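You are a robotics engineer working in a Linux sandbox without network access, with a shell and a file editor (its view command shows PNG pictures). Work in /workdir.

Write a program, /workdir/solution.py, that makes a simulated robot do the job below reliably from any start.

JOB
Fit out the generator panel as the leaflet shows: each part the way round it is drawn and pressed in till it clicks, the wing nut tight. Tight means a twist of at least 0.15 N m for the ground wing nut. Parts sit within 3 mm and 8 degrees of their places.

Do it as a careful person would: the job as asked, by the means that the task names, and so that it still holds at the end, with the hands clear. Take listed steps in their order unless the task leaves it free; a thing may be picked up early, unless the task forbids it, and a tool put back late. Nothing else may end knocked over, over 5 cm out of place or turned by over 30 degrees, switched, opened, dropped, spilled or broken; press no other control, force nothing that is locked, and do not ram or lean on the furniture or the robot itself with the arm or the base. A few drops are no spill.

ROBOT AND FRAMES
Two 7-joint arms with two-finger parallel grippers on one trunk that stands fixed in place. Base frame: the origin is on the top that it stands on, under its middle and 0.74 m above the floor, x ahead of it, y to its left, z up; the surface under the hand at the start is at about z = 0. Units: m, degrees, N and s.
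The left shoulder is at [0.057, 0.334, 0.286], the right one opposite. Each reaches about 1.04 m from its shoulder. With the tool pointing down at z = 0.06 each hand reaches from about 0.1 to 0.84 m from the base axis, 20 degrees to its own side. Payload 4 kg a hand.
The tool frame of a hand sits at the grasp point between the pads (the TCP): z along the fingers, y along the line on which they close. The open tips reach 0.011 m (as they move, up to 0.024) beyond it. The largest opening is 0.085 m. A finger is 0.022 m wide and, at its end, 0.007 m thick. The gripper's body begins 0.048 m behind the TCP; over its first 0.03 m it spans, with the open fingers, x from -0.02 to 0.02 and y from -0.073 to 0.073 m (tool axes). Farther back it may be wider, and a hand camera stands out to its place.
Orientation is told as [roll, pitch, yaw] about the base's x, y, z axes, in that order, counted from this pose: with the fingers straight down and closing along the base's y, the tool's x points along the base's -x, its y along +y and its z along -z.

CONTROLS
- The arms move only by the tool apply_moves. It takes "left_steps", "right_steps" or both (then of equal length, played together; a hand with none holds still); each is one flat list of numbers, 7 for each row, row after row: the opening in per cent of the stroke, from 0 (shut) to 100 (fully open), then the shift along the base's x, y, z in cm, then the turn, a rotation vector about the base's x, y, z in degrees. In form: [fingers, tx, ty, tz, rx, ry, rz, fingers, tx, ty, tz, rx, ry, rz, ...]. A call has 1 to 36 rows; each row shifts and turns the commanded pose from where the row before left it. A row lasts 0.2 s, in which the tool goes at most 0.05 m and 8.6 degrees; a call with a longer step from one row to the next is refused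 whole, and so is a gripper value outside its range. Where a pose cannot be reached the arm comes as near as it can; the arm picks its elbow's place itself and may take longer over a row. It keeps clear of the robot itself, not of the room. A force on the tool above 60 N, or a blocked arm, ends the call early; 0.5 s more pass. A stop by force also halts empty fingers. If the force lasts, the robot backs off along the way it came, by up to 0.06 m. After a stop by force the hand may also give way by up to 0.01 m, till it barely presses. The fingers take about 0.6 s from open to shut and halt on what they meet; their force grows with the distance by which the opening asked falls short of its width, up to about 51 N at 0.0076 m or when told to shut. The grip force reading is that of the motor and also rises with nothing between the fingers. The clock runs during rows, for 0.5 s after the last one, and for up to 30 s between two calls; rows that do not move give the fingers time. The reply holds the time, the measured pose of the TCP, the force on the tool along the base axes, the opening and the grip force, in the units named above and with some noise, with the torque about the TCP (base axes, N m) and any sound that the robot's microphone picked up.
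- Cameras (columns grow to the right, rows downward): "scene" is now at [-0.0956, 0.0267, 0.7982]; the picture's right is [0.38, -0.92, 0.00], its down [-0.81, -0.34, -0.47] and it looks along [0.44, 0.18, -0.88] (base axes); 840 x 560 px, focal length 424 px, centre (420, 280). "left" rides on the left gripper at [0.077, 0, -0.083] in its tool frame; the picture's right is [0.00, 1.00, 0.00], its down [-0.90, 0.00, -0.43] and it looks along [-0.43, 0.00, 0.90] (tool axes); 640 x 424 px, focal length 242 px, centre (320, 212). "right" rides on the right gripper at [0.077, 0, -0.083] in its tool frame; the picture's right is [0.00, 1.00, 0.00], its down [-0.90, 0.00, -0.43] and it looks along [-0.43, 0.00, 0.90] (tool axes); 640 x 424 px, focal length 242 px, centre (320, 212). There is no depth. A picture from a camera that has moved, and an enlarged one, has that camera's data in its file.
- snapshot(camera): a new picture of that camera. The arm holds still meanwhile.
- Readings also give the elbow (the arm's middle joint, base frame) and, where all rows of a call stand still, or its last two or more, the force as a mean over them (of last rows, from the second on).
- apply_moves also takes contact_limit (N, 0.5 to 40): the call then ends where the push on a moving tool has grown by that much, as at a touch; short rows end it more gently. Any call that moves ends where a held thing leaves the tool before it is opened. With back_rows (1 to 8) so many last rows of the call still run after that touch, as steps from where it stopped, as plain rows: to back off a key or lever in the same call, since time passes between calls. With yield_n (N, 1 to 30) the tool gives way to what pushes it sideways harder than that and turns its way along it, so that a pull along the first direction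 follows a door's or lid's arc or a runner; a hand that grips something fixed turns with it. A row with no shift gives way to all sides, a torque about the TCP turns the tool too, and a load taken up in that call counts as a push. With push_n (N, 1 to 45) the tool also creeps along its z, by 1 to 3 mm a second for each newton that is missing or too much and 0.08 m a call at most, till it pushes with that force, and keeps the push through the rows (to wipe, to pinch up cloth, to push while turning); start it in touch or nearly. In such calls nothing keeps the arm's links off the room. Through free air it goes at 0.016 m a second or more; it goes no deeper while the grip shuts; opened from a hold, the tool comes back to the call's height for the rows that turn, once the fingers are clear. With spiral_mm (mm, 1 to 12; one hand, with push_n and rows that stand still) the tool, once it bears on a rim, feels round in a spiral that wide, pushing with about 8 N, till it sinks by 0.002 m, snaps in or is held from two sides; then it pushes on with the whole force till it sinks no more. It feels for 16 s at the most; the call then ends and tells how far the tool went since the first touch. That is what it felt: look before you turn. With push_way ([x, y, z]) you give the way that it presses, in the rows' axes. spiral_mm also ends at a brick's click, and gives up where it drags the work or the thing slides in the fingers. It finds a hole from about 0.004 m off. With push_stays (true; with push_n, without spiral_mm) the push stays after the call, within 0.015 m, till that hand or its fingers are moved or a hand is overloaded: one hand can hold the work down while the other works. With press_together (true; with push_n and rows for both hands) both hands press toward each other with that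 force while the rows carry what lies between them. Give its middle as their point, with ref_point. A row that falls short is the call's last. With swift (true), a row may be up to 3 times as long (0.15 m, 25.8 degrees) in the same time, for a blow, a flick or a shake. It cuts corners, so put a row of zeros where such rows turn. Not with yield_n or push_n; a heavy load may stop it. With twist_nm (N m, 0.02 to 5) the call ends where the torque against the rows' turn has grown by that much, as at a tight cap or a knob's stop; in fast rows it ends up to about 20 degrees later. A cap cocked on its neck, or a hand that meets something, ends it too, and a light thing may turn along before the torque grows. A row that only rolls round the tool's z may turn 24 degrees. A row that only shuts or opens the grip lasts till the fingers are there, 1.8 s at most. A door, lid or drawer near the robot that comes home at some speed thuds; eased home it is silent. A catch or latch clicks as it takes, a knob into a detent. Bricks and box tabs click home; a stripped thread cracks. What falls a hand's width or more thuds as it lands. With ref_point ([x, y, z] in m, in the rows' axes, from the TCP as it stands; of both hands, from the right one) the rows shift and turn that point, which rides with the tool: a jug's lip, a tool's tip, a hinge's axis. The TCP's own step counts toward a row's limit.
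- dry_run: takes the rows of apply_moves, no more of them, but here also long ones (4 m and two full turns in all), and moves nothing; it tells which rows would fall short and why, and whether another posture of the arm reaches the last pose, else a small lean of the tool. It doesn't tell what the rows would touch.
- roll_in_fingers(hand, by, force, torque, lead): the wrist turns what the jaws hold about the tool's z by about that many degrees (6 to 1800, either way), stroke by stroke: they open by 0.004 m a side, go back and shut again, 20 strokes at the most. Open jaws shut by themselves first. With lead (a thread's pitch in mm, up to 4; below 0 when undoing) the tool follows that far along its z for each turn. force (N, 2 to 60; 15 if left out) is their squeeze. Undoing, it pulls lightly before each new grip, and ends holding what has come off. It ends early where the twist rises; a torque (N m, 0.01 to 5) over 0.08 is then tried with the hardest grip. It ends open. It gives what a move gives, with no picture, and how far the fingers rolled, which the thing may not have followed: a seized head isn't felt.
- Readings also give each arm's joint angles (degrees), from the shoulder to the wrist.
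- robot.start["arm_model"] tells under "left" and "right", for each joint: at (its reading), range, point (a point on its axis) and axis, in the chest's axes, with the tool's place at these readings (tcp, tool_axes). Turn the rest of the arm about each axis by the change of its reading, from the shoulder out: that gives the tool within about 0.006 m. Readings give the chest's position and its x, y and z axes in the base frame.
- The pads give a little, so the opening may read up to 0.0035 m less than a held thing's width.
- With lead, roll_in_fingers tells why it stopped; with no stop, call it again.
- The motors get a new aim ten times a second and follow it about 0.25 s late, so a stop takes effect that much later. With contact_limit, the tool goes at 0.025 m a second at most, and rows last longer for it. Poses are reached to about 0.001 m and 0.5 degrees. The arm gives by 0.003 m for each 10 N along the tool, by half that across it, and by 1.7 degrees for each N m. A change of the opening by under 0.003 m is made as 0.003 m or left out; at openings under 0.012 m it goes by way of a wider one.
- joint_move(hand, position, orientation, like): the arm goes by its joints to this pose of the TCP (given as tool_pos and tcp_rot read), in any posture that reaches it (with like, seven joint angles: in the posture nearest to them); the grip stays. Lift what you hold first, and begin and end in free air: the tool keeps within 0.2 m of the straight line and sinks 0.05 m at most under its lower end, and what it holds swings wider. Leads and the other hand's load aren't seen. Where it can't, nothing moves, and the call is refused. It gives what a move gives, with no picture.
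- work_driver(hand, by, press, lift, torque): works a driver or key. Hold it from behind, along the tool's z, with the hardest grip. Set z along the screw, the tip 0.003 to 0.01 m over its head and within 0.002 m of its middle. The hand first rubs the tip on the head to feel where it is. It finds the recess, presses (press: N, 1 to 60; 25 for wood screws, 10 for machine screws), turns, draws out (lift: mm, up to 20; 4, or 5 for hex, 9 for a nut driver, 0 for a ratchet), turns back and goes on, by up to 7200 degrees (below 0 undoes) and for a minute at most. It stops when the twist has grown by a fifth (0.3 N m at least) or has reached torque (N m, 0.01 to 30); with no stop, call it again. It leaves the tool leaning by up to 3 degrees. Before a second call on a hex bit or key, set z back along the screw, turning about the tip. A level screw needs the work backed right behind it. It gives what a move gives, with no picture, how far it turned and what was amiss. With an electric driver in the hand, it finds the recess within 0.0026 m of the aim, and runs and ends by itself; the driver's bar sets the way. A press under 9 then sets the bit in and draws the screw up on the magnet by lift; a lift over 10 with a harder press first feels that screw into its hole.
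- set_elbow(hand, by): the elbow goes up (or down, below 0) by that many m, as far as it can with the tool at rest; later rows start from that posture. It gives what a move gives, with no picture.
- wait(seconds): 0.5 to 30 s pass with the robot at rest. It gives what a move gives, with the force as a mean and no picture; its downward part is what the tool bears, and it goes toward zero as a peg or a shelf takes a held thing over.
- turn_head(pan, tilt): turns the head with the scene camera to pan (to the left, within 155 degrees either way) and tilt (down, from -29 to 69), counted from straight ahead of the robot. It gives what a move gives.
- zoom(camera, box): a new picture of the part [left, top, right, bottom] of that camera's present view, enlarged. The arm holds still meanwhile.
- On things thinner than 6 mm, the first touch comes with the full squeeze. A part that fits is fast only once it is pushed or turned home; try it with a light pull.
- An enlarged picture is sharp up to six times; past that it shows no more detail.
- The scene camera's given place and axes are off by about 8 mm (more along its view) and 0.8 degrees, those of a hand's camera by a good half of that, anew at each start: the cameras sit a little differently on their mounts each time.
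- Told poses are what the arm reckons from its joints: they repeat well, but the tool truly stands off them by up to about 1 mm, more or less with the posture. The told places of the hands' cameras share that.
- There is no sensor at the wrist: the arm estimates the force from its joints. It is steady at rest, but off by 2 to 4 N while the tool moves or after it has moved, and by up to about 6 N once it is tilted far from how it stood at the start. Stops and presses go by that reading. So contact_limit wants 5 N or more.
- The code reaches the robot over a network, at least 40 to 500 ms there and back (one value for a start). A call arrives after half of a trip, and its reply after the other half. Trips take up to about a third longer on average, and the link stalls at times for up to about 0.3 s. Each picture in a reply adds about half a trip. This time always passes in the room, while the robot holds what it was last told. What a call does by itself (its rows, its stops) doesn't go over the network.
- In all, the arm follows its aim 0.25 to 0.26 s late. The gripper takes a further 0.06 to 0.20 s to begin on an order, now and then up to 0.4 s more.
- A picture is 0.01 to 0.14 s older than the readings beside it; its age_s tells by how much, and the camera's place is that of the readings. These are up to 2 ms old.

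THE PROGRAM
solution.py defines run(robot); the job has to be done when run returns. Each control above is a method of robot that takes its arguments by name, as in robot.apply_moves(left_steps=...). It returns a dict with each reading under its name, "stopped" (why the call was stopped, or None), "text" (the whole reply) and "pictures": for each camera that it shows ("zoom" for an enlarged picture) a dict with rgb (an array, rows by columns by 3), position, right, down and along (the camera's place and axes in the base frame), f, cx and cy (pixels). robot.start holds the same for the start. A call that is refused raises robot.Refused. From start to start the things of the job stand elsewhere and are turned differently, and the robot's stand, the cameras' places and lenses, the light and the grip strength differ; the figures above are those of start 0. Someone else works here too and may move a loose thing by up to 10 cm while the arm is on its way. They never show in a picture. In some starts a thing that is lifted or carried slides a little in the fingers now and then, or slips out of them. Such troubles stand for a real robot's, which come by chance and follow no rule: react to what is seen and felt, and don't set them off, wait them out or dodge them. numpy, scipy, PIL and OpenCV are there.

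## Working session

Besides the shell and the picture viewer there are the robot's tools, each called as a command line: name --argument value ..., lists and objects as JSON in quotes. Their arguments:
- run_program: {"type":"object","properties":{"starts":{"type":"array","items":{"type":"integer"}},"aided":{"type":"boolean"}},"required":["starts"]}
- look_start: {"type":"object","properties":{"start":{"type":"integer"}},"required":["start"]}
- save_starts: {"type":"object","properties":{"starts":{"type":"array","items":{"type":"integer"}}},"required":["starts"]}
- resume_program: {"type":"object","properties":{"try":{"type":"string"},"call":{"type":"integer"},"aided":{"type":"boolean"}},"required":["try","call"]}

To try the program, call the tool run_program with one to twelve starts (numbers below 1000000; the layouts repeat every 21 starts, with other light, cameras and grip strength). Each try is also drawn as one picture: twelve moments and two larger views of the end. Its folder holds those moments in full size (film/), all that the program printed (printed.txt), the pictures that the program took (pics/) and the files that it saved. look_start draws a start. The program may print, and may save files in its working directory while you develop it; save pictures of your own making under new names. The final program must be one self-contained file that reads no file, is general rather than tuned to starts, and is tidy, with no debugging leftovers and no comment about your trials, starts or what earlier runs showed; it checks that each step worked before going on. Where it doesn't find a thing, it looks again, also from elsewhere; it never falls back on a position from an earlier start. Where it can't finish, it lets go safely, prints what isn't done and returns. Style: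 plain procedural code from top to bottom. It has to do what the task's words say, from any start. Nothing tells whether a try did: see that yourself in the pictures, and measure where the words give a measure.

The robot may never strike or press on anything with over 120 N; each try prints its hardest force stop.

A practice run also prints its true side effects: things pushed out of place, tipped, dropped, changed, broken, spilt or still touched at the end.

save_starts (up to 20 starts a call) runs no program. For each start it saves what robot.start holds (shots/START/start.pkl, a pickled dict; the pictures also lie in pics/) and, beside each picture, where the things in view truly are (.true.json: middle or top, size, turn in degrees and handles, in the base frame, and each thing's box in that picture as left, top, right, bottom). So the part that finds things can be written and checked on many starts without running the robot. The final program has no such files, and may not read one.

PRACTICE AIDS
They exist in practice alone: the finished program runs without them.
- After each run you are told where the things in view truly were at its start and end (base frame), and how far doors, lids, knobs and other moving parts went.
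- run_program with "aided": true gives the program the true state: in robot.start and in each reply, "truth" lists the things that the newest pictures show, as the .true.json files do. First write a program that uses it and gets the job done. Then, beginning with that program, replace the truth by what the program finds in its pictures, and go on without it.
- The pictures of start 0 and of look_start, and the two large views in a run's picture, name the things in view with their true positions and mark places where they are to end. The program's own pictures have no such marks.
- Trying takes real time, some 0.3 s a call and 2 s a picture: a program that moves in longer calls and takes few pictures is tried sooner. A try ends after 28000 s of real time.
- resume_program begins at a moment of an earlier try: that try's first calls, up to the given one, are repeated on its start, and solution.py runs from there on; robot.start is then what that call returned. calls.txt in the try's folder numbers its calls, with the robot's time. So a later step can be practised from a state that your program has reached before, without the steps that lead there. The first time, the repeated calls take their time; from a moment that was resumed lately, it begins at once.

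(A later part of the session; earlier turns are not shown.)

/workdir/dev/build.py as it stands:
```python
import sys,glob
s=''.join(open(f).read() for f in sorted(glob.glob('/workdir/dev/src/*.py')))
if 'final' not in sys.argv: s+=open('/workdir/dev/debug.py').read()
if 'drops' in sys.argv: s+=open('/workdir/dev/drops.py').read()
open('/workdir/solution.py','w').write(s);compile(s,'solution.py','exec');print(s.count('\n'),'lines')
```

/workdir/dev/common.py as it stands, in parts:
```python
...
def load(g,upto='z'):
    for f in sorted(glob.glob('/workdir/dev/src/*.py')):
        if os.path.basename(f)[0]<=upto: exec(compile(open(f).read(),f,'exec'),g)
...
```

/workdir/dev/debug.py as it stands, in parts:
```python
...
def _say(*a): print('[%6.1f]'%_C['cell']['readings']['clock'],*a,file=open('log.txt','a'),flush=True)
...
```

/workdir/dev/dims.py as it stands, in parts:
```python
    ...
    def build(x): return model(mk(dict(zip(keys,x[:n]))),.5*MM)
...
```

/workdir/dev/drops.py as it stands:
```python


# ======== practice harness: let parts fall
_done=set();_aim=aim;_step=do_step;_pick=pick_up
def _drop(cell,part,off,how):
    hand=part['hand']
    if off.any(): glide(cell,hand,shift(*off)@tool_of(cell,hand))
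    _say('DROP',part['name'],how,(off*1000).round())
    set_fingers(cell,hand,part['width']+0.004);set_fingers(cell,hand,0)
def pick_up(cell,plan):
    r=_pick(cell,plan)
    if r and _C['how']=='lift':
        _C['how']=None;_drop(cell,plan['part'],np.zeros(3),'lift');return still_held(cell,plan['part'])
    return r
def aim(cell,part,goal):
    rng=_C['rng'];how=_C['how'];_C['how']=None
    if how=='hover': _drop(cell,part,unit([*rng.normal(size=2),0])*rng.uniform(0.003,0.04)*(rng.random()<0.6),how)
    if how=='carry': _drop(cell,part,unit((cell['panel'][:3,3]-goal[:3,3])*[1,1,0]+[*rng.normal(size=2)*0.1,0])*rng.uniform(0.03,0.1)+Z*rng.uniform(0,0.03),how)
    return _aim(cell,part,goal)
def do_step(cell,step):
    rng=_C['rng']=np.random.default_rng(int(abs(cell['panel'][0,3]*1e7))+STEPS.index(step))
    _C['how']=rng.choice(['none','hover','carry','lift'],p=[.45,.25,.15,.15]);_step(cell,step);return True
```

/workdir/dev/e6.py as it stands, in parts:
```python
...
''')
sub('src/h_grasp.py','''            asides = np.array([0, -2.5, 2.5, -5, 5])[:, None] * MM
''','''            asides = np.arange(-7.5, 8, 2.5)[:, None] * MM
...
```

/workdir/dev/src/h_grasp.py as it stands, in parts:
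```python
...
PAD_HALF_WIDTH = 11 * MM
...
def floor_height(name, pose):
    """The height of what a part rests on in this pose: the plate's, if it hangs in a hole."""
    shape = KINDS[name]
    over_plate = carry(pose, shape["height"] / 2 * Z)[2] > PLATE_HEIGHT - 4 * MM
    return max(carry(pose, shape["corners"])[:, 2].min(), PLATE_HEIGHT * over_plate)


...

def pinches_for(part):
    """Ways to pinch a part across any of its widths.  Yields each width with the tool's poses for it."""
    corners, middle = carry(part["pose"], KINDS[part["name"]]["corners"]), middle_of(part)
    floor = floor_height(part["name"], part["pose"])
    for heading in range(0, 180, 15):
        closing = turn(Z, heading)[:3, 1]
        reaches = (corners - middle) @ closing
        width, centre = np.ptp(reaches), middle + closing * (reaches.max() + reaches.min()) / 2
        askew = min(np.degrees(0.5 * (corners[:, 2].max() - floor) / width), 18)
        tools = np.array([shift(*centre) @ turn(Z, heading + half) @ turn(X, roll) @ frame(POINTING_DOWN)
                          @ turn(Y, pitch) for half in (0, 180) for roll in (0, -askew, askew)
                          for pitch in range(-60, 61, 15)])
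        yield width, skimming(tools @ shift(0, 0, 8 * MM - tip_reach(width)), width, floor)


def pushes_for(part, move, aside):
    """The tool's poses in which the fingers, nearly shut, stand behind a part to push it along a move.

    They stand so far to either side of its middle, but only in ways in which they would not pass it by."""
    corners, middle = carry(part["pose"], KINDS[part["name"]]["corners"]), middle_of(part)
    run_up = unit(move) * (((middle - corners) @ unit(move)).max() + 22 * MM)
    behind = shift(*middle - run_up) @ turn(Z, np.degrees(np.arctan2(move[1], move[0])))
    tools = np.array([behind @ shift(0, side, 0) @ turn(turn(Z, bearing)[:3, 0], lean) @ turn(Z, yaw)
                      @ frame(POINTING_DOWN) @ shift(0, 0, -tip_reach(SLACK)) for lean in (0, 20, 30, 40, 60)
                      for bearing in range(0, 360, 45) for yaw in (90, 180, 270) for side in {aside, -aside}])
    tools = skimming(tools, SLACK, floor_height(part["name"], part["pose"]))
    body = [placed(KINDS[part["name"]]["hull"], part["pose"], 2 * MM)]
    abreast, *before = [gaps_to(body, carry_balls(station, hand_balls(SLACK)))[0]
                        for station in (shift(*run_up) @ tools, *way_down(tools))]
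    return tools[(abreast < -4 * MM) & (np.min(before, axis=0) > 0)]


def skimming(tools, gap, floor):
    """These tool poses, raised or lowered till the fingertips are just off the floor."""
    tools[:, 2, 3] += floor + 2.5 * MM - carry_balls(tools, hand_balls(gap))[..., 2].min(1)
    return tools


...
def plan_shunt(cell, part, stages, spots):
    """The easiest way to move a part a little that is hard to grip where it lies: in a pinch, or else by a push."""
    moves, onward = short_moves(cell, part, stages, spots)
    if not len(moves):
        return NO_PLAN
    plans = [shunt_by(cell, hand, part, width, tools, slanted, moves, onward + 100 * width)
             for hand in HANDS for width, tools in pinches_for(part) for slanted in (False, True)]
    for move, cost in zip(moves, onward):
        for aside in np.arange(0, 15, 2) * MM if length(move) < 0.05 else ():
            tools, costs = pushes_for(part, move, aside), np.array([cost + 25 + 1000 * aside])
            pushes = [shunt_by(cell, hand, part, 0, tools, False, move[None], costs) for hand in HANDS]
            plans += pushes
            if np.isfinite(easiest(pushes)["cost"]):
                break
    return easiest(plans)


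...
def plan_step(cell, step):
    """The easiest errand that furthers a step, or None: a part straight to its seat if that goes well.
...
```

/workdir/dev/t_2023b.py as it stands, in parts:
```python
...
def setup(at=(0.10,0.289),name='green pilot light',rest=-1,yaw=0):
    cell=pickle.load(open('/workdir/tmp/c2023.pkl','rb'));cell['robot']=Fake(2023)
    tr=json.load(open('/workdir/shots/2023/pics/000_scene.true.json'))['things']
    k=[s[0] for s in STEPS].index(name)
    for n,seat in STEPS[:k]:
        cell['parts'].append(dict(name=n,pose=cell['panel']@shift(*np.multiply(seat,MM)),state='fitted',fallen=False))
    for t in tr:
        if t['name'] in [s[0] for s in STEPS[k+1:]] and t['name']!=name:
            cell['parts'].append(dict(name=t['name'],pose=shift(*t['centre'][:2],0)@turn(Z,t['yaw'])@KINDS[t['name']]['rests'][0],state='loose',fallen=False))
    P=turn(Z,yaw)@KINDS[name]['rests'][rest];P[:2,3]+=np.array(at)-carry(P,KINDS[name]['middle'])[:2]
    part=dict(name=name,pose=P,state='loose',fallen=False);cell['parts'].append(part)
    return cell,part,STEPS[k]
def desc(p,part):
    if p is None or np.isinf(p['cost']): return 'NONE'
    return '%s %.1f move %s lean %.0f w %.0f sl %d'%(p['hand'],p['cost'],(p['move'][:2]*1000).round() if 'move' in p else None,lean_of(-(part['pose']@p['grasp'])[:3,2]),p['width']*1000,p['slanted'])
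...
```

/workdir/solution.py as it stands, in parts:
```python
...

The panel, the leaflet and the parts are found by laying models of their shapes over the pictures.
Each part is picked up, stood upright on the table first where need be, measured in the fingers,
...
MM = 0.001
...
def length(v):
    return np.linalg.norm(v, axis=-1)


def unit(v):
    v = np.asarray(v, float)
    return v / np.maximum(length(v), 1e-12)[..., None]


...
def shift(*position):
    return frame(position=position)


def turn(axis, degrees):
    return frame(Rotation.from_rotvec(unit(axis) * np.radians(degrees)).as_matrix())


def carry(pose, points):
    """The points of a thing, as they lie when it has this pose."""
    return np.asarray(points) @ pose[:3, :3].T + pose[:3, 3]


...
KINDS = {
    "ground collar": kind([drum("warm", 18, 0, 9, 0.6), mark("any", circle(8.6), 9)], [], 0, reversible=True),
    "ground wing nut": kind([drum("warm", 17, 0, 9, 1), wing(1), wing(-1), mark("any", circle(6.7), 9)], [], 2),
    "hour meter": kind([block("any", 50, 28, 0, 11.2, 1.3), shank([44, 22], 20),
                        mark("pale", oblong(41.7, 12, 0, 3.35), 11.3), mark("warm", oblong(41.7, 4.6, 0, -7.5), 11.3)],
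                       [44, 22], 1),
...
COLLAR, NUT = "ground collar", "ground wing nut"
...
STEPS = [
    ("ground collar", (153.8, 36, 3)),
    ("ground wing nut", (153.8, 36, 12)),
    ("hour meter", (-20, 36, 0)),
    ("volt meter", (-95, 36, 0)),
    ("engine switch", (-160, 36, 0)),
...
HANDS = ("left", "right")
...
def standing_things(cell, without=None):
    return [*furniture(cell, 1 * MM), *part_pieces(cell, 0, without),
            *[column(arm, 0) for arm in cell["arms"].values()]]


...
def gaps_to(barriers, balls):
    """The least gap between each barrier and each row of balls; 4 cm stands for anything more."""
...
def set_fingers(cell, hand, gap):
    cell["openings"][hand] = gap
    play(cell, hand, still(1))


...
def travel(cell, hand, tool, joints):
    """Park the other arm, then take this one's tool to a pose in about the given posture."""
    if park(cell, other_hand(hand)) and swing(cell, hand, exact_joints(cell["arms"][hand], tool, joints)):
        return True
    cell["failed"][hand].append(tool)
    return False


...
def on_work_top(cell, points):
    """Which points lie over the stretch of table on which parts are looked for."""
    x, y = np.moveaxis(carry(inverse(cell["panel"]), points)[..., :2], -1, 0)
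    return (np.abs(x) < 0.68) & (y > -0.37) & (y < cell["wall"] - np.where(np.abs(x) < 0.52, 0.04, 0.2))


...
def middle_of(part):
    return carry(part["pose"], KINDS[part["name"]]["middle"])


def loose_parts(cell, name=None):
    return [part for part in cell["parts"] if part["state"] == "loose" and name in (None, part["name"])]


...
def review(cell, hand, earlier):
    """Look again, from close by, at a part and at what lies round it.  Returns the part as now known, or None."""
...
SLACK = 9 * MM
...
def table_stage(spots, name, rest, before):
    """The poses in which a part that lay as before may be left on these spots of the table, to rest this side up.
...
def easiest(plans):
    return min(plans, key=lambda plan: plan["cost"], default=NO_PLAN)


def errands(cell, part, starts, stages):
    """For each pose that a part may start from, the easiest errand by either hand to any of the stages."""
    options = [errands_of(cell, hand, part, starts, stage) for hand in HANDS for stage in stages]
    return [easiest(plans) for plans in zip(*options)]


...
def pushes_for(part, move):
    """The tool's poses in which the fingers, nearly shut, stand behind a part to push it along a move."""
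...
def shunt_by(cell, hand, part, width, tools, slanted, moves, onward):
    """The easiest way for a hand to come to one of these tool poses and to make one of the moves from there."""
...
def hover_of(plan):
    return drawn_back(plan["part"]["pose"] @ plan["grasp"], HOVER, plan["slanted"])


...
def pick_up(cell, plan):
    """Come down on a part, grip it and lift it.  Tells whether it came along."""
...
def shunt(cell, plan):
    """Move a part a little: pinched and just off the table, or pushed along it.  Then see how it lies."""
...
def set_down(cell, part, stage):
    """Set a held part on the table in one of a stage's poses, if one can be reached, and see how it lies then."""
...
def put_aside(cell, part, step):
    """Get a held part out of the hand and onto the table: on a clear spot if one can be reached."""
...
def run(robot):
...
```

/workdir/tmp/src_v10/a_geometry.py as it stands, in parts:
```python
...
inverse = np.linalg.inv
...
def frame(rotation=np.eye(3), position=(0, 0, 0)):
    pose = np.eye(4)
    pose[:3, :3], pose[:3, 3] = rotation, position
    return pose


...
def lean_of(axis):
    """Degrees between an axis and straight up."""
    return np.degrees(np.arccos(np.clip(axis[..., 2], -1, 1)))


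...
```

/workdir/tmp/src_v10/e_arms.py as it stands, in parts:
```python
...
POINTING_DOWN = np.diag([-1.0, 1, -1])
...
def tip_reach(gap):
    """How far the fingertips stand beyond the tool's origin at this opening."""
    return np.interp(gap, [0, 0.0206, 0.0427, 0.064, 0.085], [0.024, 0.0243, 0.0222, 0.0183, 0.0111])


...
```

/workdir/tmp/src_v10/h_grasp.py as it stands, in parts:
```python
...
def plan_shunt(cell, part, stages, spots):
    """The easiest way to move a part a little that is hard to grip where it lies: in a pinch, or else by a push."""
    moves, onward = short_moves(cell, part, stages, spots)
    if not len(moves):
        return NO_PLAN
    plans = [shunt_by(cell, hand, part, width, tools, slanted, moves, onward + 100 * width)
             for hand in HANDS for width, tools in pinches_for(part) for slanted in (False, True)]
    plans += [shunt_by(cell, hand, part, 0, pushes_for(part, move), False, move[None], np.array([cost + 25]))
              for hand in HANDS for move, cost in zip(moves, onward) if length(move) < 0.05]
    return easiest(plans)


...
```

```bash
cd /workdir/dev; cat > mk_resume.py <<'E'
# practice only: builds a solution.py that goes on from a moment at which `done` steps are fitted
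import sys,pickle,subprocess,numpy as np
subprocess.run(['python3','/workdir/dev/build.py'])
s=open('/workdir/solution.py').read()
if 'resume' in sys.argv:
    st=pickle.load(open('/workdir/shots/2023/start.pkl','rb'));c=pickle.load(open('/workdir/tmp/c2023.pkl','rb'))
    import json
    base=json.loads(json.dumps({k:v for k,v in st.items() if k not in('pictures','text')},default=lambda a:a.tolist()))
    s+=f'''
_BASE={base!r};_PANEL=np.array({c['panel'].tolist()!r})
_new=new_cell
class _R:
    def __init__(s,r):
        s.r=r;s.start=dict(_BASE);pics={{}}
        for c in ('left','right','scene'):
            a=r.snapshot(camera=c);pics[c]=a['pictures'][c]
        a=r.wait(seconds=0.5)
        s.start.update({{k:v for k,v in a.items() if k!='arm_model'}});s.start['pictures']=pics
    def __getattr__(s,n): return getattr(s.r,n)
def new_cell(robot):
    cell=_new(_R(robot))
    cell['parts']=[dict(name=n,pose=_PANEL@shift(*np.multiply(seat,MM)),state='fitted',fallen=False) for n,seat in STEPS[:5]]
    return cell
_ds=do_step
def do_step(cell,step): return STEPS.index(step)<5 or _ds(cell,step)
'''
if 'shove' in sys.argv:
    s+='''
_ds2=do_step
def _shove(cell,step,hand,ang):
    name=step[0];cell['failed']={h:[] for h in HANDS}
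    if not loose_parts(cell,name): return
    part=loose_parts(cell,name)[0];c=cell['arms'][hand]['shoulder']*[1,1,0];u=carry(turn(Z,ang),X)
    rest=max(KINDS[name]['rests'],key=lambda r:r[2,:3]@part['pose'][2,:3])
    stage=table_stage([c+d*u for d in (0.10,0.115)],name,rest,np.eye(4))
    for k in range(2):
        plan=errands(cell,part,part['pose'][None],[stage])[0]
        if np.isinf(plan['cost']): return _say('SHOVE no errand')
        set_fingers(cell,plan['hand'],plan['width']+SLACK)
        if not travel(cell,plan['hand'],hover_of(plan),plan['joints']): return _say('SHOVE no travel')
        if k==0: part=review(cell,plan['hand'],part)
        if part is None: return
    if not pick_up(cell,plan): return
    set_down(cell,part,stage)
    if part['state']=='held': return put_aside(cell,part,step)
    part=min(loose_parts(cell,name),key=lambda p:length(middle_of(p)-c),default=None)
    if part is None: return
    m=middle_of(part)*[1,1,0];u=unit(m-c);move=-u*(((carry(part['pose'],KINDS[name]['corners'])-c)@u).min()-0.0445)
    plan=easiest([shunt_by(cell,h,part,0,pushes_for(part,move,0),False,move[None]/1.2,np.zeros(1)) for h in HANDS])
    if np.isinf(plan['cost']): return _say('SHOVE no push')
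    plan['move']=move
    set_fingers(cell,plan['hand'],SLACK)
    if travel(cell,plan['hand'],hover_of(plan),plan['joints']): shunt(cell,plan)
    _say('SHOVED',name,'to',round(length((middle_of(part)-c)[:2])*1000,1))
def do_step(cell,step):
    if step[0] in('orange pilot light','dust cap',NUT,'accessory port') or STEPS.index(step)==10 or (step[0]=='green pilot light' and '_BASE' not in globals()):
        rng=np.random.default_rng(int(abs(cell['panel'][0,3]*1e7))+STEPS.index(step))
        spots=[(h,a) for h in HANDS for a in range(-110,111,10)]
        P=np.array([cell['arms'][h]['shoulder']*[1,1,0]+0.12*carry(turn(Z,a),X)+0.02*Z for h,a in spots])
        room=gaps_to(standing_things(cell),np.c_[P,np.full(len(P),0.03)][:,None]).min(0)
        ok=np.flatnonzero((room>0.02)&on_work_top(cell,P)&(length(P-cell['panel'][:3,3])<0.5))
        if len(ok): _shove(cell,step,*spots[rng.choice(ok)])
    r=_ds2(cell,step)
    return r or step[0]!=NUT
'''
open('/workdir/solution.py','w').write(s);compile(s,'s','exec')
E
python3 mk_resume.py resume shove
```

```text
2244 lines
```

resume_program --try "040_start2023" --call 244 --aided true

```text
start 2023: the program ran to its end; ended at 3258 s after 1066 calls; force stops 0; side effects: none; picture: runs/042_start2023/film.png
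truly, at the start (base frame, m): ground collar middle [0.345, -0.304, 0.005], turned 89.0 degrees; square outlet middle [0.476, 0.641, 0.017], turned 48.0 degrees; square outlet middle [0.434, 0.448, 0.017], turned -38.0 degrees; reset breaker middle [0.118, -0.03, 0.011], turned -48.0 degrees; reset breaker middle [0.392, -0.076, 0.011], turned 147.0 degrees; round outlet middle [0.216, -0.088, 0.019], turned -10.0 degrees; accessory port middle [0.252, -0.163, 0.017], turned 88.0 degrees; engine switch middle [0.183, 0.567, 0.014], turned -157.0 degrees; volt meter middle [0.383, 0.525, 0.018], turned -51.0 degrees; hour meter middle [0.447, 0.274, 0.016], turned -123.0 degrees; green pilot light middle [0.174, 0.259, 0.013], turned 135.0 degrees; orange pilot light middle [0.416, 0.374, 0.013], turned 59.0 degrees; dust cap middle [0.113, 0.145, 0.009], turned 129.0 degrees; ground wing nut middle [0.323, -0.166, 0.009], turned -113.0 degrees; generator panel leaflet middle [0.622, 0.295, 0.133], turned -93.0 degrees
truly, at the end (base frame, m): ground collar middle [0.331, 0.045, 0.05], turned 119.0 degrees; square outlet middle [0.259, 0.29, 0.037], turned -89.0 degrees; square outlet middle [0.259, 0.355, 0.037], turned -90.0 degrees; reset breaker middle [0.259, 0.111, 0.042], turned -90.0 degrees; reset breaker middle [0.259, 0.235, 0.042], turned -90.0 degrees; round outlet middle [0.259, 0.173, 0.035], turned 30.0 degrees; accessory port middle [0.259, 0.052, 0.037], turned -134.0 degrees; engine switch middle [0.331, 0.36, 0.042], turned -90.0 degrees; volt meter middle [0.331, 0.295, 0.036], turned -90.0 degrees; hour meter middle [0.331, 0.22, 0.038], turned -90.0 degrees; green pilot light middle [0.127, 0.288, 0.013], turned 145.0 degrees; orange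 pilot light middle [0.117, 0.323, 0.013], turned -10.0 degrees; dust cap middle [0.259, 0.052, 0.054], turned 72.0 degrees; ground wing nut middle [0.331, 0.045, 0.063], turned -93.0 degrees
All parts are fitted.
```

```bash
cd /workdir; cp solution.py tmp/harness_042.py; cp tmp/final_v10.py solution.py; md5sum solution.py; grep -nE "STEP|SHOVE|plan |shunted|pick_up|REFUSED|  ! |review|set_down|END" runs/042_start2023/log.txt | cut -c1-230 | head -150
```

```text
9226b7d5704526f3985952375575595d  solution.py
32:[ 589.7] === STEP ('green pilot light', (42, 36, 0)) call 30
33:[ 589.7] plan right cost 149.8 direct shunt w 0 [0.025 0.024 0.   ] pitch 150
37:[ 619.5] plan right cost 149.4 direct shunt w 0 [0.025 0.024 0.   ] pitch 140
40:[ 640.2] plan right cost 149.6 direct shunt w 0 [0.025 0.025 0.   ] pitch 140
42:[ 659.6] review None
43:[ 659.6] shunted green pilot light at [124.  316.1  12.6] yaw -0.0 lean 180 | true green pilot light d [10.   5.1 -0.4] yaw 33.0 tilt 180
48:[ 668.4] plan right cost 150.4 direct shunt w 0 [-0.011 -0.033  0.   ] pitch 150
52:[ 685.9] plan right cost 149.2 direct shunt w 0 [-0.011 -0.033  0.   ] pitch 150
54:[ 707.2] shunted green pilot light at [102.6 279.1  12.5] yaw -0.0 lean 180 | true green pilot light d [-2.4 -5.9 -0.5] yaw 30.0 tilt 180
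55:[ 707.2] plan left cost 74.9 direct shunt w 0 [-0.025 -0.025  0.   ] pitch 140
61:[ 733.4] plan left cost 71.8 direct shunt w 0 [-0.025 -0.025  0.   ] pitch 140
63:[ 753.0] review None
64:[ 753.0] shunted green pilot light at [ 81.5 259.7  12.4] yaw 0.0 lean 180 | true green pilot light d [  0.5 -15.3  -0.6] yaw 19.0 tilt 180
69:[ 765.1] plan left cost 149.4 direct shunt w 0 [0.033 0.012 0.   ] pitch 140
73:[ 786.0] plan left cost 147.6 direct shunt w 0 [0.033 0.013 0.   ] pitch 140
75:[ 805.8] shunted green pilot light at [113.1 289.2  13.1] yaw -0.0 lean 180 | true green pilot light d [13.1  0.2  0.1] yaw 42.0 tilt 180
76:[ 805.8] plan right cost 150.1 direct shunt w 0 [0.025 0.025 0.   ] pitch 150
82:[ 833.1] plan right cost 148.7 direct shunt w 0 [0.025 0.025 0.   ] pitch 150
84:[ 853.2] shunted green pilot light at [125.3 313.4  12.5] yaw -0.0 lean 180 | true green pilot light d [11.3  3.4 -0.5] yaw 59.0 tilt 180
85:[ 853.2] plan right cost 151.9 direct shunt w 0 [-0.012 -0.033  0.   ] pitch 140
89:[ 875.2] plan right cost 150.5 direct shunt w 0 [-0.011 -0.033  0.   ] pitch 140
91:[ 894.2] review None
92:[ 894.2] shunted green pilot light at [100.6 278.   12.8] yaw -0.0 lean 180 | true green pilot light d [ -1.4 -14.   -0.2] yaw 19.0 tilt 180
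97:[ 902.4] plan left cost 155.3 direct shunt w 0 [0.024 0.026 0.   ] pitch 140
101:[ 923.1] plan left cost 153.7 direct shunt w 0 [0.022 0.027 0.   ] pitch 140
103:[ 941.8] review None
104:[ 941.8] shunted green pilot light at [126.9 319.2  12.4] yaw 0.0 lean 180 | true green pilot light d [13.9 13.2 -0.6] yaw 79.0 tilt 180
109:[ 952.3] plan right cost 154.6 direct shunt w 0 [0.014 0.032 0.   ] pitch 140
113:[ 971.5] plan right cost 154.8 direct shunt w 0 [0.013 0.032 0.   ] pitch 140
115:[ 990.2] review None
116:[ 990.2] shunted green pilot light at [124.7 341.1  12.6] yaw -0.0 lean 180 | true green pilot light d [ 7.7 12.1 -0.4] yaw 107.0 tilt 180
129:[1019.6] plan left cost 149.8 direct shunt w 0 [-0.    -0.035  0.   ] pitch 140
132:[1038.7] plan left cost 148.7 direct shunt w 0 [-0.001 -0.035  0.   ] pitch 140
134:[1057.0] review None
135:[1057.0] shunted green pilot light at [116.8 294.4  12.6] yaw 0.0 lean 180 | true green pilot light d [  4.8 -11.6  -0.4] yaw 69.0 tilt 180
140:[1067.6] plan right cost 155.0 direct shunt w 0 [0.015 0.032 0.   ] pitch 150
144:[1083.7] plan left cost 158.1 direct shunt w 0 [-0.015 -0.032  0.   ] pitch 140
150:[1108.7] plan left cost 155.8 direct shunt w 0 [-0.015 -0.032  0.   ] pitch 140
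152:[1127.9] review None
153:[1127.9] shunted green pilot light at [ 97.5 273.2  12.7] yaw 0.0 lean 180 | true green pilot light d [ -4.5 -18.8  -0.3] yaw 62.0 tilt 180
158:[1139.1] plan right cost 160.9 direct shunt w 0 [-0.023 -0.026  0.   ] pitch 140
162:[1157.4] plan right cost 159.0 direct shunt w 0 [-0.023 -0.026  0.   ] pitch 150
165:[1177.8] plan right cost 161.1 direct shunt w 0 [-0.023 -0.026  0.   ] pitch 140
168:[1199.0] plan right cost 159.0 direct shunt w 0 [-0.023 -0.026  0.   ] pitch 150
171:[1228.7] shunted green pilot light at [ 78.  267.3  12.8] yaw 0.0 lean 180 | true green pilot light d [-4.  -9.7 -0.2] yaw 49.0 tilt 180
172:[1228.7] plan right cost 151.2 direct shunt w 0 [0.032 0.013 0.   ] pitch 140
176:[1246.2] plan right cost 150.2 direct shunt w 0 [0.032 0.014 0.   ] pitch 140
178:[1264.8] shunted green pilot light at [113.7 291.2  12.9] yaw -0.0 lean 180 | true green pilot light d [11.7  0.2 -0.1] yaw 71.0 tilt 180
179:[1264.8] plan right cost 161.8 direct shunt w 0 [-0.023 -0.026  0.   ] pitch 140
183:[1289.0] plan right cost 154.4 direct shunt w 0 [0.023 0.026 0.   ] pitch 140
187:[1305.5] plan right cost 160.2 direct shunt w 0 [-0.023 -0.026  0.   ] pitch 140
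191:[1322.2] plan right cost 159.8 direct shunt w 0 [-0.023 -0.026  0.   ] pitch 140
193:[1342.1] review None
194:[1342.1] shunted green pilot light at [ 77.7 267.1  12.8] yaw 0.0 lean 180 | true green pilot light d [ -4.3 -10.9  -0.2] yaw 50.0 tilt 180
199:[1350.4] plan left cost 152.0 direct shunt w 0 [0.032 0.013 0.   ] pitch 140
203:[1373.3] plan left cost 149.9 direct shunt w 0 [0.032 0.014 0.   ] pitch 140
205:[1393.1] shunted green pilot light at [115.1 292.7  13.1] yaw 0.0 lean 180 | true green pilot light d [14.1  1.7  0.1] yaw 85.0 tilt 180
206:[1393.1] plan right cost 152.7 direct shunt w 0 [0.023 0.026 0.   ] pitch 140
212:[1420.0] plan left cost 163.8 direct shunt w 0 [0.023 0.026 0.   ] pitch 140
218:[1446.0] plan left cost 162.0 direct shunt w 0 [0.023 0.026 0.   ] pitch 140
220:[1465.5] review None
221:[1465.5] shunted green pilot light at [127.8 317.9  13.3] yaw 0.0 lean 180 | true green pilot light d [11.8 21.9  0.3] yaw 152.0 tilt 180
226:[1476.2] plan right cost 88.5 direct shunt w 0 [-0.001 -0.035  0.   ] pitch 140
230:[1494.0] plan right cost 87.4 direct shunt w 0 [-0.    -0.035  0.   ] pitch 140
232:[1512.8] shunted green pilot light at [114.5 261.8  12.7] yaw -0.0 lean 180 | true green pilot light d [  4.5 -25.2  -0.3] yaw 144.0 tilt 180
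233:[1512.8] plan right cost 89.6 direct shunt w 0 [0.033 0.012 0.   ] pitch 140
237:[1531.3] plan right cost 86.0 direct shunt w 0 [-0.023 -0.027  0.   ] pitch 150
241:[1554.6] plan left cost 82.1 direct shunt w 0 [-0.006 -0.034  0.   ] pitch 140
247:[1580.8] plan left cost 79.5 direct shunt w 0 [-0.006 -0.034  0.   ] pitch 140
249:[1599.2] shunted green pilot light at [103.  253.3  12.7] yaw -0.0 lean 180 | true green pilot light d [  2.  -23.7  -0.3] yaw 135.0 tilt 180
250:[1599.2] plan right cost 82.9 direct shunt w 0 [0.035 0.005 0.   ] pitch 140
256:[1626.7] plan right cost 82.0 direct shunt w 0 [0.035 0.005 0.   ] pitch 140
258:[1644.3] shunted green pilot light at [136.5 283.4  12.5] yaw -0.0 lean 180 | true green pilot light d [ 9.5 -4.6 -0.5] yaw 145.0 tilt 180
259:[1644.3] STEP FAILED green pilot light
266:[1669.4] pick_up True F [ 0.9  0.3 -2.3] gap 22.0 width 21.9
271:[1680.4] set_down gone orange pilot light at [ 60.3 445.1  13.7] yaw 30.2 lean 1 | true orange pilot light d [2.3 0.1 0.7] yaw 88.0 tilt 0
274:[1698.1] shunted orange pilot light at [ 59.7 384.9  13.6] yaw -0.0 lean 1 | true orange pilot light d [ 2.7 -7.1  0.6] yaw 80.0 tilt 0
275:[1698.1] SHOVED orange pilot light to 55.0
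276:[1698.1] === STEP ('orange pilot light', (89, 36, 0)) call 411
277:[1698.1] plan left cost 67.1 direct shunt w 0 [-0.035 -0.001  0.   ] pitch 60
280:[1714.5] plan left cost 66.9 direct shunt w 0 [-0.035 -0.001  0.   ] pitch 60
281:[1733.3] shunted orange pilot light at [ 24.2 389.8  13. ] yaw -0.0 lean 0 | true orange pilot light d [-5.8  7.8  0. ] yaw 106.0 tilt 0
282:[1733.3] plan left cost 17.1 direct False pitch 48
286:[1746.6] plan left cost 73.7 direct shunt w 0 [-0.031 -0.017  0.   ] pitch 60
289:[1767.0] plan left cost 71.4 direct shunt w 0 [-0.031 -0.017  0.   ] pitch 60
290:[1786.2] shunted orange pilot light at [ -0.1 366.   13. ] yaw 0.0 lean 0 | true orange pilot light d [-18.1 -15.    0. ] yaw 126.0 tilt 0
291:[1786.2] plan left cost 17.1 direct False pitch 48
295:[1799.4] plan left cost 63.9 direct shunt w 0 [0.028 0.021 0.   ] pitch 60
298:[1821.0] plan left cost 63.5 direct shunt w 0 [0.028 0.021 0.   ] pitch 60
299:[1841.1] shunted orange pilot light at [ 48.1 403.7  12.9] yaw -0.0 lean 0 | true orange pilot light d [-1.9 11.7 -0.1] yaw 105.0 tilt 0
300:[1841.1] plan left cost 16.6 direct False pitch 48
304:[1854.7] plan left cost 74.1 direct shunt w 0 [0.035 0.005 0.   ] pitch 60
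307:[1876.5] plan left cost 71.8 direct shunt w 0 [0.035 0.005 0.   ] pitch 60
308:[1896.8] shunted orange pilot light at [ 86.4 396.3  13.1] yaw 0.0 lean 0 | true orange pilot light d [4.4 9.3 0.1] yaw 80.0 tilt 0
309:[1896.8] plan left cost 17.3 direct False pitch 48
313:[1910.6] plan left cost 74.5 direct shunt w 0 [ 0.032 -0.013  0.   ] pitch 60
316:[1932.5] plan left cost 72.3 direct shunt w 0 [ 0.032 -0.013  0.   ] pitch 60
319:[1951.8] review None
320:[1951.8] shunted orange pilot light at [114.7 371.5  13. ] yaw 0.0 lean 0 | true orange pilot light d [11.7  4.5 -0. ] yaw 56.0 tilt 0
331:[1973.3] plan left cost 149.4 direct shunt w 0 [ 0.023 -0.026  0.   ] pitch 40
336:[1995.9] plan left cost 148.4 direct shunt w 0 [ 0.022 -0.027  0.   ] pitch 40
338:[2016.3] shunted orange pilot light at [127.3 339.4  13. ] yaw -0.0 lean 0 | true orange pilot light d [11.3 -2.6  0. ] yaw 31.0 tilt 0
339:[2016.3] plan left cost 158.2 direct shunt w 0 [-0.006  0.034  0.   ] pitch 40
343:[2032.5] plan left cost 157.0 direct shunt w 0 [-0.007  0.034  0.   ] pitch 40
347:[2052.5] plan left cost 154.5 direct shunt w 0 [-0.008  0.034  0.   ] pitch 40
349:[2074.4] review None
350:[2074.4] shunted orange pilot light at [107.9 378.2  12.8] yaw -0.0 lean 0 | true orange pilot light d [ 3.9 11.2 -0.2] yaw 56.0 tilt 0
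365:[2105.0] plan left cost 151.7 direct shunt w 0 [ 0.022 -0.027  0.   ] pitch 40
368:[2127.0] plan left cost 150.3 direct shunt w 0 [ 0.022 -0.027  0.   ] pitch 40
370:[2148.3] review None
371:[2148.3] shunted orange pilot light at [126.7 339.6  12.9] yaw 0.0 lean 0 | true orange pilot light d [10.7 -2.4 -0.1] yaw 28.0 tilt 0
380:[2168.0] plan left cost 164.5 direct shunt w 0 [-0.008  0.034  0.   ] pitch 40
386:[2197.5] plan left cost 162.8 direct shunt w 0 [-0.008  0.034  0.   ] pitch 40
388:[2219.8] review None
389:[2219.8] shunted orange pilot light at [107.  377.2  13. ] yaw -0.0 lean 0 | true orange pilot light d [ 4.   8.2 -0. ] yaw 57.0 tilt 0
404:[2252.2] plan left cost 150.0 direct shunt w 0 [ 0.023 -0.026  0.   ] pitch 40
407:[2274.2] plan left cost 148.8 direct shunt w 0 [ 0.023 -0.026  0.   ] pitch 40
409:[2295.1] shunted orange pilot light at [126.2 343.6  13.5] yaw -0.0 lean 0 | true orange pilot light d [12.2 -4.4  0.5] yaw 31.0 tilt 0
410:[2295.1] plan left cost 152.0 direct shunt w 0 [ 0.011 -0.033  0.   ] pitch 40
413:[2311.7] plan left cost 156.4 direct shunt w 0 [ 0.011 -0.033  0.   ] pitch 40
417:[2336.0] plan left cost 154.9 direct shunt w 0 [ 0.011 -0.033  0.   ] pitch 40
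419:[2358.1] review None
420:[2358.1] shunted orange pilot light at [125.5 315.2  13.6] yaw -0.0 lean 0 | true orange pilot light d [ 8.5 -7.8  0.6] yaw -10.0 tilt 0
436:[2390.7] plan None
485:[2567.7] plan None
498:[2600.8] plan None
499:[2600.8] STEP FAILED orange pilot light
500:[2600.8] === STEP ('square outlet', (-155, -36, 0)) call 725
501:[2600.8] plan left cost 5.0 direct True pitch 12
507:[2625.7] plan left cost 4.0 direct True pitch 12
508:[2634.6] pick_up True F [ 0.  -0.2 -0.9] gap 40.1 width 40.0
515:[2647.4]    ! apply_moves None snap
517:[2651.2] STEP DONE square outlet
518:[2651.2] === STEP ('square outlet', (-90, -36, 0)) call 748
519:[2651.2] plan left cost 6.4 direct True pitch 24
522:[2656.5] plan left cost 5.7 direct True pitch 24
523:[2665.3] pick_up True F [ 2.6 -1.  -2.8] gap 40.1 width 40.0
531:[2681.1]    ! apply_moves None snap
533:[2684.8] STEP DONE square outlet
534:[2684.8] === STEP ('reset breaker', (-35, -36, 0)) call 769
535:[2684.8] plan right cost 12.5 direct True pitch 24
540:[2702.5] plan right cost 11.0 direct True pitch 24
541:[2711.2] pick_up True F [ 1.1 -0.6  0.2] gap 34.0 width 34.0
548:[2735.0]    ! apply_moves None snap
550:[2738.7] STEP DONE reset breaker
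557:[2769.2] pick_up True F [ 2.1  1.1 -3.1] gap 34.0 width 34.0
562:[2781.9] set_down gone reset breaker at [  61.  -214.6   11.8] yaw -150.5 lean 79 | true reset breaker d [-1.   0.4  0.8] yaw 29.0 tilt 79
565:[2797.7] shunted reset breaker at [  61.2 -265.    11.6] yaw -151.0 lean 79 | true reset breaker d [ 4.2 -5.   0.6] yaw 9.0 tilt 79
566:[2797.7] SHOVED reset breaker to 65.1
567:[2797.7] === STEP ('reset breaker', (89, -36, 0)) call 825
```

```bash
cd /workdir; grep -nE "STEP|SHOVE|plan |shunted|pick_up|REFUSED|  ! |review|set_down|END" runs/042_start2023/log.txt | cut -c1-200 | sed -n '151,220p'
cd dev; cp src/h_grasp.py ../tmp/h_grasp_push14.py; cp ../tmp/src_v10/h_grasp.py src/h_grasp.py; diff -r src ../tmp/src_v10 && echo same-as-v10
python3 - <<'E'
p='src/h_grasp.py';s=open(p).read()
old=s[s.index('def pinches_for'):s.index('def pushes_for')]
new='''def pinches_for(cell, part, held_back):
    """Ways to pinch a part across any of its widths.  Yields each width with the tool's poses for it.

    Where the tool is held back, the pads only just reach the part's widest place, with their leading
    corners.  That is how it comes away from a column, so one of the widths lies along the nearest."""
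    shape, middle = KINDS[part["name"]], middle_of(part)
    corners, floor = carry(part["pose"], shape["corners"]), floor_height(part["name"], part["pose"])
    x, y, _ = min([middle - arm["shoulder"] for arm in cell["arms"].values()], key=length)
    for heading in np.degrees(np.arctan2(y, x)) + np.arange(0, 180, 15):
        closing = turn(Z, heading)[:3, 1]
        reaches = (corners - middle) @ closing
        width, centre = np.ptp(reaches), middle + closing * (reaches.max() + reaches.min()) / 2
        askew = min(np.degrees(0.5 * (corners[:, 2].max() - floor) / width), 18)
        tools = np.array([shift(*centre) @ turn(Z, heading + half) @ shift(np.sign(pitch) * held_back, 0, 0)
                          @ turn(X, roll) @ frame(POINTING_DOWN) @ turn(Y, pitch) for half in (0, 180)
                          for roll in (0, -askew, askew) for pitch in range(-60, 61, 15)])
        tools = skimming(tools @ shift(0, 0, 8 * MM - tip_reach(width)), width, floor)
        if held_back:
            tools = tools[[pinched_width(part, tool, width) > 0.92 * width for tool in tools]]
        yield width, tools


def pinched_width(part, tool, gap):
    """How wide that much of a part is which lies between the pads."""
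    x, y, z = carry(inverse(tool) @ part["pose"], KINDS[part["name"]]["points"]).T
    between = (np.abs(x) < PAD_HALF_WIDTH) & (z < tip_reach(gap))
    return np.ptp(y[between]) if between.any() else 0


'''
s=s.replace(old,new)
old=s[s.index('    plans = [shunt_by(cell, hand, part, width, tools, slanted, moves, onward + 100 * width)'):s.index('    plans += [shunt_by(cell, hand, part, 0, pushes_for')]
new='''    for held_back in np.array([0, 5, 9, 11, 13, 15]) * MM:
        plans = [shunt_by(cell, hand, part, width, tools, slanted, moves, onward + 100 * width + 1000 * held_back)
                 for width, tools in pinches_for(cell, part, held_back) for hand in HANDS for slanted in (False, True)]
        if np.isfinite(easiest(plans)["cost"]):
            break
'''
s=s.replace(old,new)
open(p,'w').write(s)
E
cat > t_sh.py <<'E'
from t_2023b import *
cell,part,step=setup()
c=cell['arms']['left']['shoulder']
for hb in (0,9*MM,13*MM):
    w,t=next(pinches_for(cell,part,hb));print(hb,len(t))
    for T in t[:9]:
        tip=carry(T,[[x,0,tip_reach(w)] for x in(-0.011,0.011)]);print('   lean',round(lean_of(-T[:3,2])),'wrist r',round(length((carry(T,[0,0,-0.2])-c)[:2])*1000),'corners r',(length((tip-c)[:,:2])*1000).round(1),'z',(tip[:,2]*1000).round(1),round(pinched_width(part,T,w)/w,2))
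t=time.time();print(desc(plan_step(cell,step),part),time.time()-t)
E
python3 t_sh.py
```

```text
568:[2797.7] plan left cost 26.9 direct shunt w 38 [0.108 0.072 0.   ] pitch 86
572:[2813.2] plan left cost 25.7 direct shunt w 38 [0.109 0.07  0.   ] pitch 86
574:[2837.6] shunted reset breaker at [ 163.9 -189.3   11.5] yaw -170.2 lean 80 | true reset breaker d [-2.1 -0.3  0.5] yaw 7.0 tilt 79
575:[2837.6] plan left cost 10.8 direct True pitch 24
579:[2849.0] plan left cost 9.7 direct True pitch 24
580:[2858.0] pick_up True F [ 3.2 -0.2 -0.6] gap 34.0 width 34.0
583:[2863.3]    REFUSED joint_move it found no way there; nothing moved
591:[2886.4]    ! apply_moves None snap
593:[2890.1] STEP DONE reset breaker
594:[2890.1] === STEP ('round outlet', (27, -36, 0)) call 869
595:[2890.1] plan left cost 3.2 direct True pitch 12
598:[2893.4] plan left cost 3.0 direct True pitch 12
599:[2902.6] pick_up True F [ 2.8 -0.4 -2.7] gap 50.0 width 49.8
606:[2915.8]    ! apply_moves None snap
608:[2919.5] STEP DONE round outlet
612:[2934.6] pick_up True F [ 1.5  1.7 -0.8] gap 30.8 width 30.9
616:[2945.7] set_down gone accessory port at [ 148.1 -256.6   17.8] yaw 59.8 lean 0 | true accessory port d [ 0.1 -0.6  0.8] yaw 147.0 tilt 0
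619:[2962.3] shunted accessory port at [ 105.3 -290.6   17.7] yaw 0.0 lean 0 | true accessory port d [-2.7  0.4  0.7] yaw 146.0 tilt 0
620:[2962.3] SHOVED accessory port to 60.3
621:[2962.3] === STEP ('accessory port', (148, -36, 0)) call 918
622:[2962.3] plan left cost 56.4 direct shunt w 0 [ 0.033 -0.012  0.   ] pitch 60
625:[2982.0] plan left cost 56.2 direct shunt w 0 [ 0.033 -0.012  0.   ] pitch 60
626:[3002.7] shunted accessory port at [ 139.5 -301.8   17.7] yaw 0.0 lean 0 | true accessory port d [15.5  1.2  0.7] yaw 114.0 tilt 0
627:[3002.7] plan left cost 6.6 direct True pitch 24
631:[3011.7] plan left cost 18.1 direct False pitch 60
635:[3028.8] plan left cost 16.3 direct False pitch 60
636:[3039.8] pick_up True F [ 0.2  0.6 -3.4] gap 30.4 width 30.9
641:[3054.6] set_down gone accessory port at [ 534.9 -159.7   17.1] yaw 90.2 lean 0 | true accessory port d [-2.1 -0.7  0.1] yaw -161.0 tilt 0
642:[3054.6] plan right cost 2.0 direct True pitch 0
648:[3080.1] plan right cost 1.5 direct True pitch 0
649:[3088.3] pick_up True F [0.4 0.  0.5] gap 30.4 width 30.9
661:[3117.4]    ! apply_moves None snap
664:[3119.7] STEP DONE accessory port
670:[3143.9] pick_up True F [ 2.1 -0.1 -2.7] gap 25.3 width 26.9
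675:[3158.4] set_down gone dust cap at [ 99.5 437.7   9.4] yaw 120.0 lean 0 | true dust cap d [ 1.5 -1.3  0.4] yaw -111.0 tilt 0
677:[3173.3]    ! apply_moves stopped in row 13 (left hand): the force on the tool changed by as much as was asked; the commanded pose now lies on the row's lin None
679:[3175.5] shunted dust cap at [ 88.6 409.3   9.8] yaw -0.0 lean 0 | true dust cap d [-0.4 -6.7  0.8] yaw -116.0 tilt 0
680:[3175.5] SHOVED dust cap to 84.4
681:[3175.5] === STEP ('dust cap', (148, -36, 11)) call 1019
682:[3175.5] plan left cost 16.2 direct False pitch 36
685:[3186.2] plan left cost 15.4 direct False pitch 36
686:[3197.0] pick_up True F [ 1.6  2.6 -3.3] gap 25.3 width 26.9
691:[3211.1] set_down gone dust cap at [493.3   0.6   9.7] yaw -179.9 lean 0 | true dust cap d [-1.7 -0.4  0.7] yaw 70.0 tilt 0
692:[3211.1] plan left cost 2.5 direct True pitch 0
696:[3216.6] plan left cost 2.0 direct True pitch 0
697:[3225.0] pick_up True F [ 0.9 -1.5 -3.4] gap 25.3 width 26.9
702:[3241.0]    ! apply_moves stopped in row 6 (left hand): it sank and bears again, or is held from two sides; the commanded pose is now the measured one None
705:[3243.9]    ! apply_moves None snap
707:[3247.6] STEP DONE dust cap
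710:[3258.2] END real 3827 {'fit': 43, 'sight_plate': 2, 'find_work': 2, 'way_costs': 575, 'find_route': 18, 'ask': 5, 'swing': 20, 'look': 4, 'recognise': 73, 'search': 90, 'plan_step': 752, 'forget'
same-as-v10
0 54
   lean 60 wrist r 130 corners r [69.8 58.8] z [22.8  3.8] 1.0
   lean 45 wrist r 96 corners r [70.8 55.2] z [18.1  2.5] 1.0
   lean 30 wrist r 51 corners r [70.9 51.8] z [13.5  2.5] 1.0
   lean 15 wrist r 1 corners r [70.  48.8] z [8.2 2.5] 1.0
   lean 0 wrist r 57 corners r [68.3 46.3] z [2.5 2.5] 1.0
   lean 15 wrist r 113 corners r [65.9 44.7] z [2.5 8.2] 1.0
   lean 30 wrist r 165 corners r [62.9 43.8] z [ 2.5 13.5] 1.0
   lean 45 wrist r 210 corners r [59.5 43.9] z [ 2.5 18.1] 1.0
   lean 60 wrist r 245 corners r [55.9 44.9] z [ 2.5 21.6] 1.0
0.009000000000000001 54
   lean 60 wrist r 139 corners r [60.8 49.8] z [22.8  3.8] 0.94
   lean 45 wrist r 105 corners r [61.8 46.2] z [18.1  2.5] 0.98
   lean 30 wrist r 60 corners r [61.9 42.8] z [13.5  2.5] 1.0
   lean 15 wrist r 8 corners r [61.  39.8] z [8.2 2.5] 1.0
   lean 0 wrist r 57 corners r [68.3 46.3] z [2.5 2.5] 1.0
   lean 15 wrist r 122 corners r [74.9 53.7] z [2.5 8.2] 1.0
   lean 30 wrist r 174 corners r [71.9 52.8] z [ 2.5 13.5] 1.0
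   lean 45 wrist r 219 corners r [68.5 52.9] z [ 2.5 18.1] 0.98
   lean 60 wrist r 254 corners r [64.9 53.9] z [ 2.5 21.6] 0.97
0.013000000000000001 22
   lean 30 wrist r 64 corners r [57.9 38.8] z [13.5  2.5] 0.95
   lean 15 wrist r 12 corners r [57.  35.8] z [8.2 2.5] 1.0
   lean 0 wrist r 57 corners r [68.3 46.3] z [2.5 2.5] 1.0
   lean 15 wrist r 126 corners r [78.9 57.7] z [2.5 8.2] 1.0
   lean 30 wrist r 178 corners r [75.9 56.8] z [ 2.5 13.5] 0.95
   lean 23 wrist r 66 corners r [57.1 35.9] z [13.5  8. ] 0.98
   lean 18 wrist r 88 corners r [68.4 46.4] z [8. 8.] 1.09
   lean 23 wrist r 142 corners r [79.  57.7] z [ 8.  13.5] 0.98
   lean 23 wrist r 66 corners r [57.1 35.9] z [13.5  8. ] 0.98
right 55.3 move [-92. -92.] lean 30 w 22 sl 0 8.965801000595093
```

```bash
cd /workdir/dev; python3 - <<'E'
s=open('mk_resume.py').read()
s=s.replace("""    r=_ds2(cell,step)
    return r or step[0]!=NUT
""","""    _C['shunts']=0
    try: r=_ds2(cell,step)
    except _Enough: r=False
    print('HARNESS',step[0],'fitted' if r else 'NOT FITTED','after',_C['shunts'],'shunts')
    return r or step[0]!=NUT
class _Enough(Exception): pass
_ps=plan_step
def plan_step(cell,step):
    if _C.get('shunts',0)>=5: raise _Enough()
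    return _ps(cell,step)
_sh=shunt
def shunt(cell,plan):
    _C['shunts']=_C.get('shunts',0)+1;_sh(cell,plan)
_sf=set_fingers
def set_fingers(cell,hand,gap):
    _sf(cell,hand,gap)
    if gap==0: _say('   shut',_f(cell,hand))
_ds3=do_step
def do_step(cell,step):
    if STEPS.index(step) in(7,8,9,10,11): print('HARNESS skips',step[0]);return True
    return _ds3(cell,step)
""")
open('mk_resume.py','w').write(s)
E
python3 mk_resume.py resume shove
```

```text
2250 lines
```

resume_program --try "040_start2023" --call 244 --aided true

```text
start 2023: the program ran to its end; ended at 668 s after 59 calls; force stops 0; side effects: none; picture: runs/043_start2023/film.png
truly, at the start (base frame, m): ground collar middle [0.345, -0.304, 0.005], turned 89.0 degrees; square outlet middle [0.476, 0.641, 0.017], turned 48.0 degrees; square outlet middle [0.434, 0.448, 0.017], turned -38.0 degrees; reset breaker middle [0.118, -0.03, 0.011], turned -48.0 degrees; reset breaker middle [0.392, -0.076, 0.011], turned 147.0 degrees; round outlet middle [0.216, -0.088, 0.019], turned -10.0 degrees; accessory port middle [0.252, -0.163, 0.017], turned 88.0 degrees; engine switch middle [0.183, 0.567, 0.014], turned -157.0 degrees; volt meter middle [0.383, 0.525, 0.018], turned -51.0 degrees; hour meter middle [0.447, 0.274, 0.016], turned -123.0 degrees; green pilot light middle [0.174, 0.259, 0.013], turned 135.0 degrees; orange pilot light middle [0.416, 0.374, 0.013], turned 59.0 degrees; dust cap middle [0.113, 0.145, 0.009], turned 129.0 degrees; ground wing nut middle [0.323, -0.166, 0.009], turned -113.0 degrees; generator panel leaflet middle [0.622, 0.295, 0.133], turned -93.0 degrees
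truly, at the end (base frame, m): square outlet middle [0.476, 0.641, 0.017], turned 48.0 degrees; square outlet middle [0.434, 0.448, 0.017], turned -38.0 degrees; reset breaker middle [0.118, -0.03, 0.011], turned -48.0 degrees; reset breaker middle [0.392, -0.076, 0.011], turned 147.0 degrees; round outlet middle [0.216, -0.088, 0.019], turned -10.0 degrees; accessory port middle [0.252, -0.163, 0.017], turned 88.0 degrees; engine switch middle [0.331, 0.36, 0.042], turned -90.0 degrees; volt meter middle [0.331, 0.295, 0.036], turned -90.0 degrees; hour meter middle [0.331, 0.22, 0.038], turned -90.0 degrees; green pilot light middle [0.1, 0.289, 0.013], turned 10.0 degrees; orange pilot light middle [0.081, 0.215, 0.013], turned 119.0 degrees; dust cap middle [0.113, 0.145, 0.009], turned 129.0 degrees; ground wing nut middle [0.331, 0.045, 0.063], turned -93.0 degrees
HARNESS ground collar fitted after 0 shunts
HARNESS ground wing nut fitted after 0 shunts
HARNESS hour meter fitted after 0 shunts
HARNESS volt meter fitted after 0 shunts
HARNESS engine switch fitted after 0 shunts
HARNESS green pilot light NOT FITTED after 0 shunts
Traceback (most recent call last):
  File "solution.py", line 2248, in run
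    try: _run(robot)
         ~~~~^^^^^^^
  File "solution.py", line 2169, in run
    if not do_step(cell, step):
           ~~~~~~~^^^^^^^^^^^^
  File "solution.py", line 2323, in do_step
    return _ds3(cell,step)
  File "solution.py", line 2302, in do_step
    if len(ok): _shove(cell,step,*spots[rng.choice(ok)])
                ~~~~~~^^^^^^^^^^^^^^^^^^^^^^^^^^^^^^^^^^
  File "solution.py", line 2289, in _shove
    plan=easiest([shunt_by(cell,h,part,0,pushes_for(part,move,0),False,move[None]/1.2,np.zeros(1)) for h in HANDS])
                                         ~~~~~~~~~~^^^^^^^^^^^^^
TypeError: pushes_for() takes 2 positional arguments but 3 were given
```

```bash
cd /workdir; cp tmp/final_v10.py solution.py; R=$(ls -dt runs/*_start2023 | head -1); echo $R; cat $R/printed.txt; grep -nE "STEP|SHOVE|plan |shunted|shut|pick_up|REFUSED|  ! |review|set_down|END" $R/log.txt | cut -c1-200 | head -120
```

```text
runs/043_start2023
HARNESS ground collar fitted after 0 shunts
HARNESS ground wing nut fitted after 0 shunts
HARNESS hour meter fitted after 0 shunts
HARNESS volt meter fitted after 0 shunts
HARNESS engine switch fitted after 0 shunts
HARNESS green pilot light NOT FITTED after 0 shunts
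Traceback (most recent call last):
  File "solution.py", line 2248, in run
    try: _run(robot)
         ~~~~^^^^^^^
  File "solution.py", line 2169, in run
    if not do_step(cell, step):
           ~~~~~~~^^^^^^^^^^^^
  File "solution.py", line 2323, in do_step
    return _ds3(cell,step)
  File "solution.py", line 2302, in do_step
    if len(ok): _shove(cell,step,*spots[rng.choice(ok)])
                ~~~~~~^^^^^^^^^^^^^^^^^^^^^^^^^^^^^^^^^^
  File "solution.py", line 2289, in _shove
    plan=easiest([shunt_by(cell,h,part,0,pushes_for(part,move,0),False,move[None]/1.2,np.zeros(1)) for h in HANDS])
                                         ~~~~~~~~~~^^^^^^^^^^^^^
TypeError: pushes_for() takes 2 positional arguments but 3 were given
32:[ 590.3] === STEP ('green pilot light', (42, 36, 0)) call 30
33:[ 590.3] plan None
36:[ 590.3] plan None
39:[ 590.3] plan None
40:[ 590.3] STEP FAILED green pilot light
45:[ 652.4]    shut F [ 0.1 -2.1  0.8] gap 21.7
46:[ 653.8] pick_up True F [-0.1 -0.5  0.4] gap 21.7 width 21.9
51:[ 667.0] set_down gone orange pilot light at [ 80.  216.6  13.1] yaw 59.9 lean 0 | true orange pilot light d [-1.   1.6  0.1] yaw 119.0 tilt 0
52:[ 667.0] END real 192 {'fit': 6, 'sight_plate': 2, 'find_work': 2, 'way_costs': 20, 'find_route': 1, 'ask': 0, 'swing': 1, 'look': 0, 'recognise': 11, 'search': 14, 'plan_step': 29, 'forget': 0, 'd
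```

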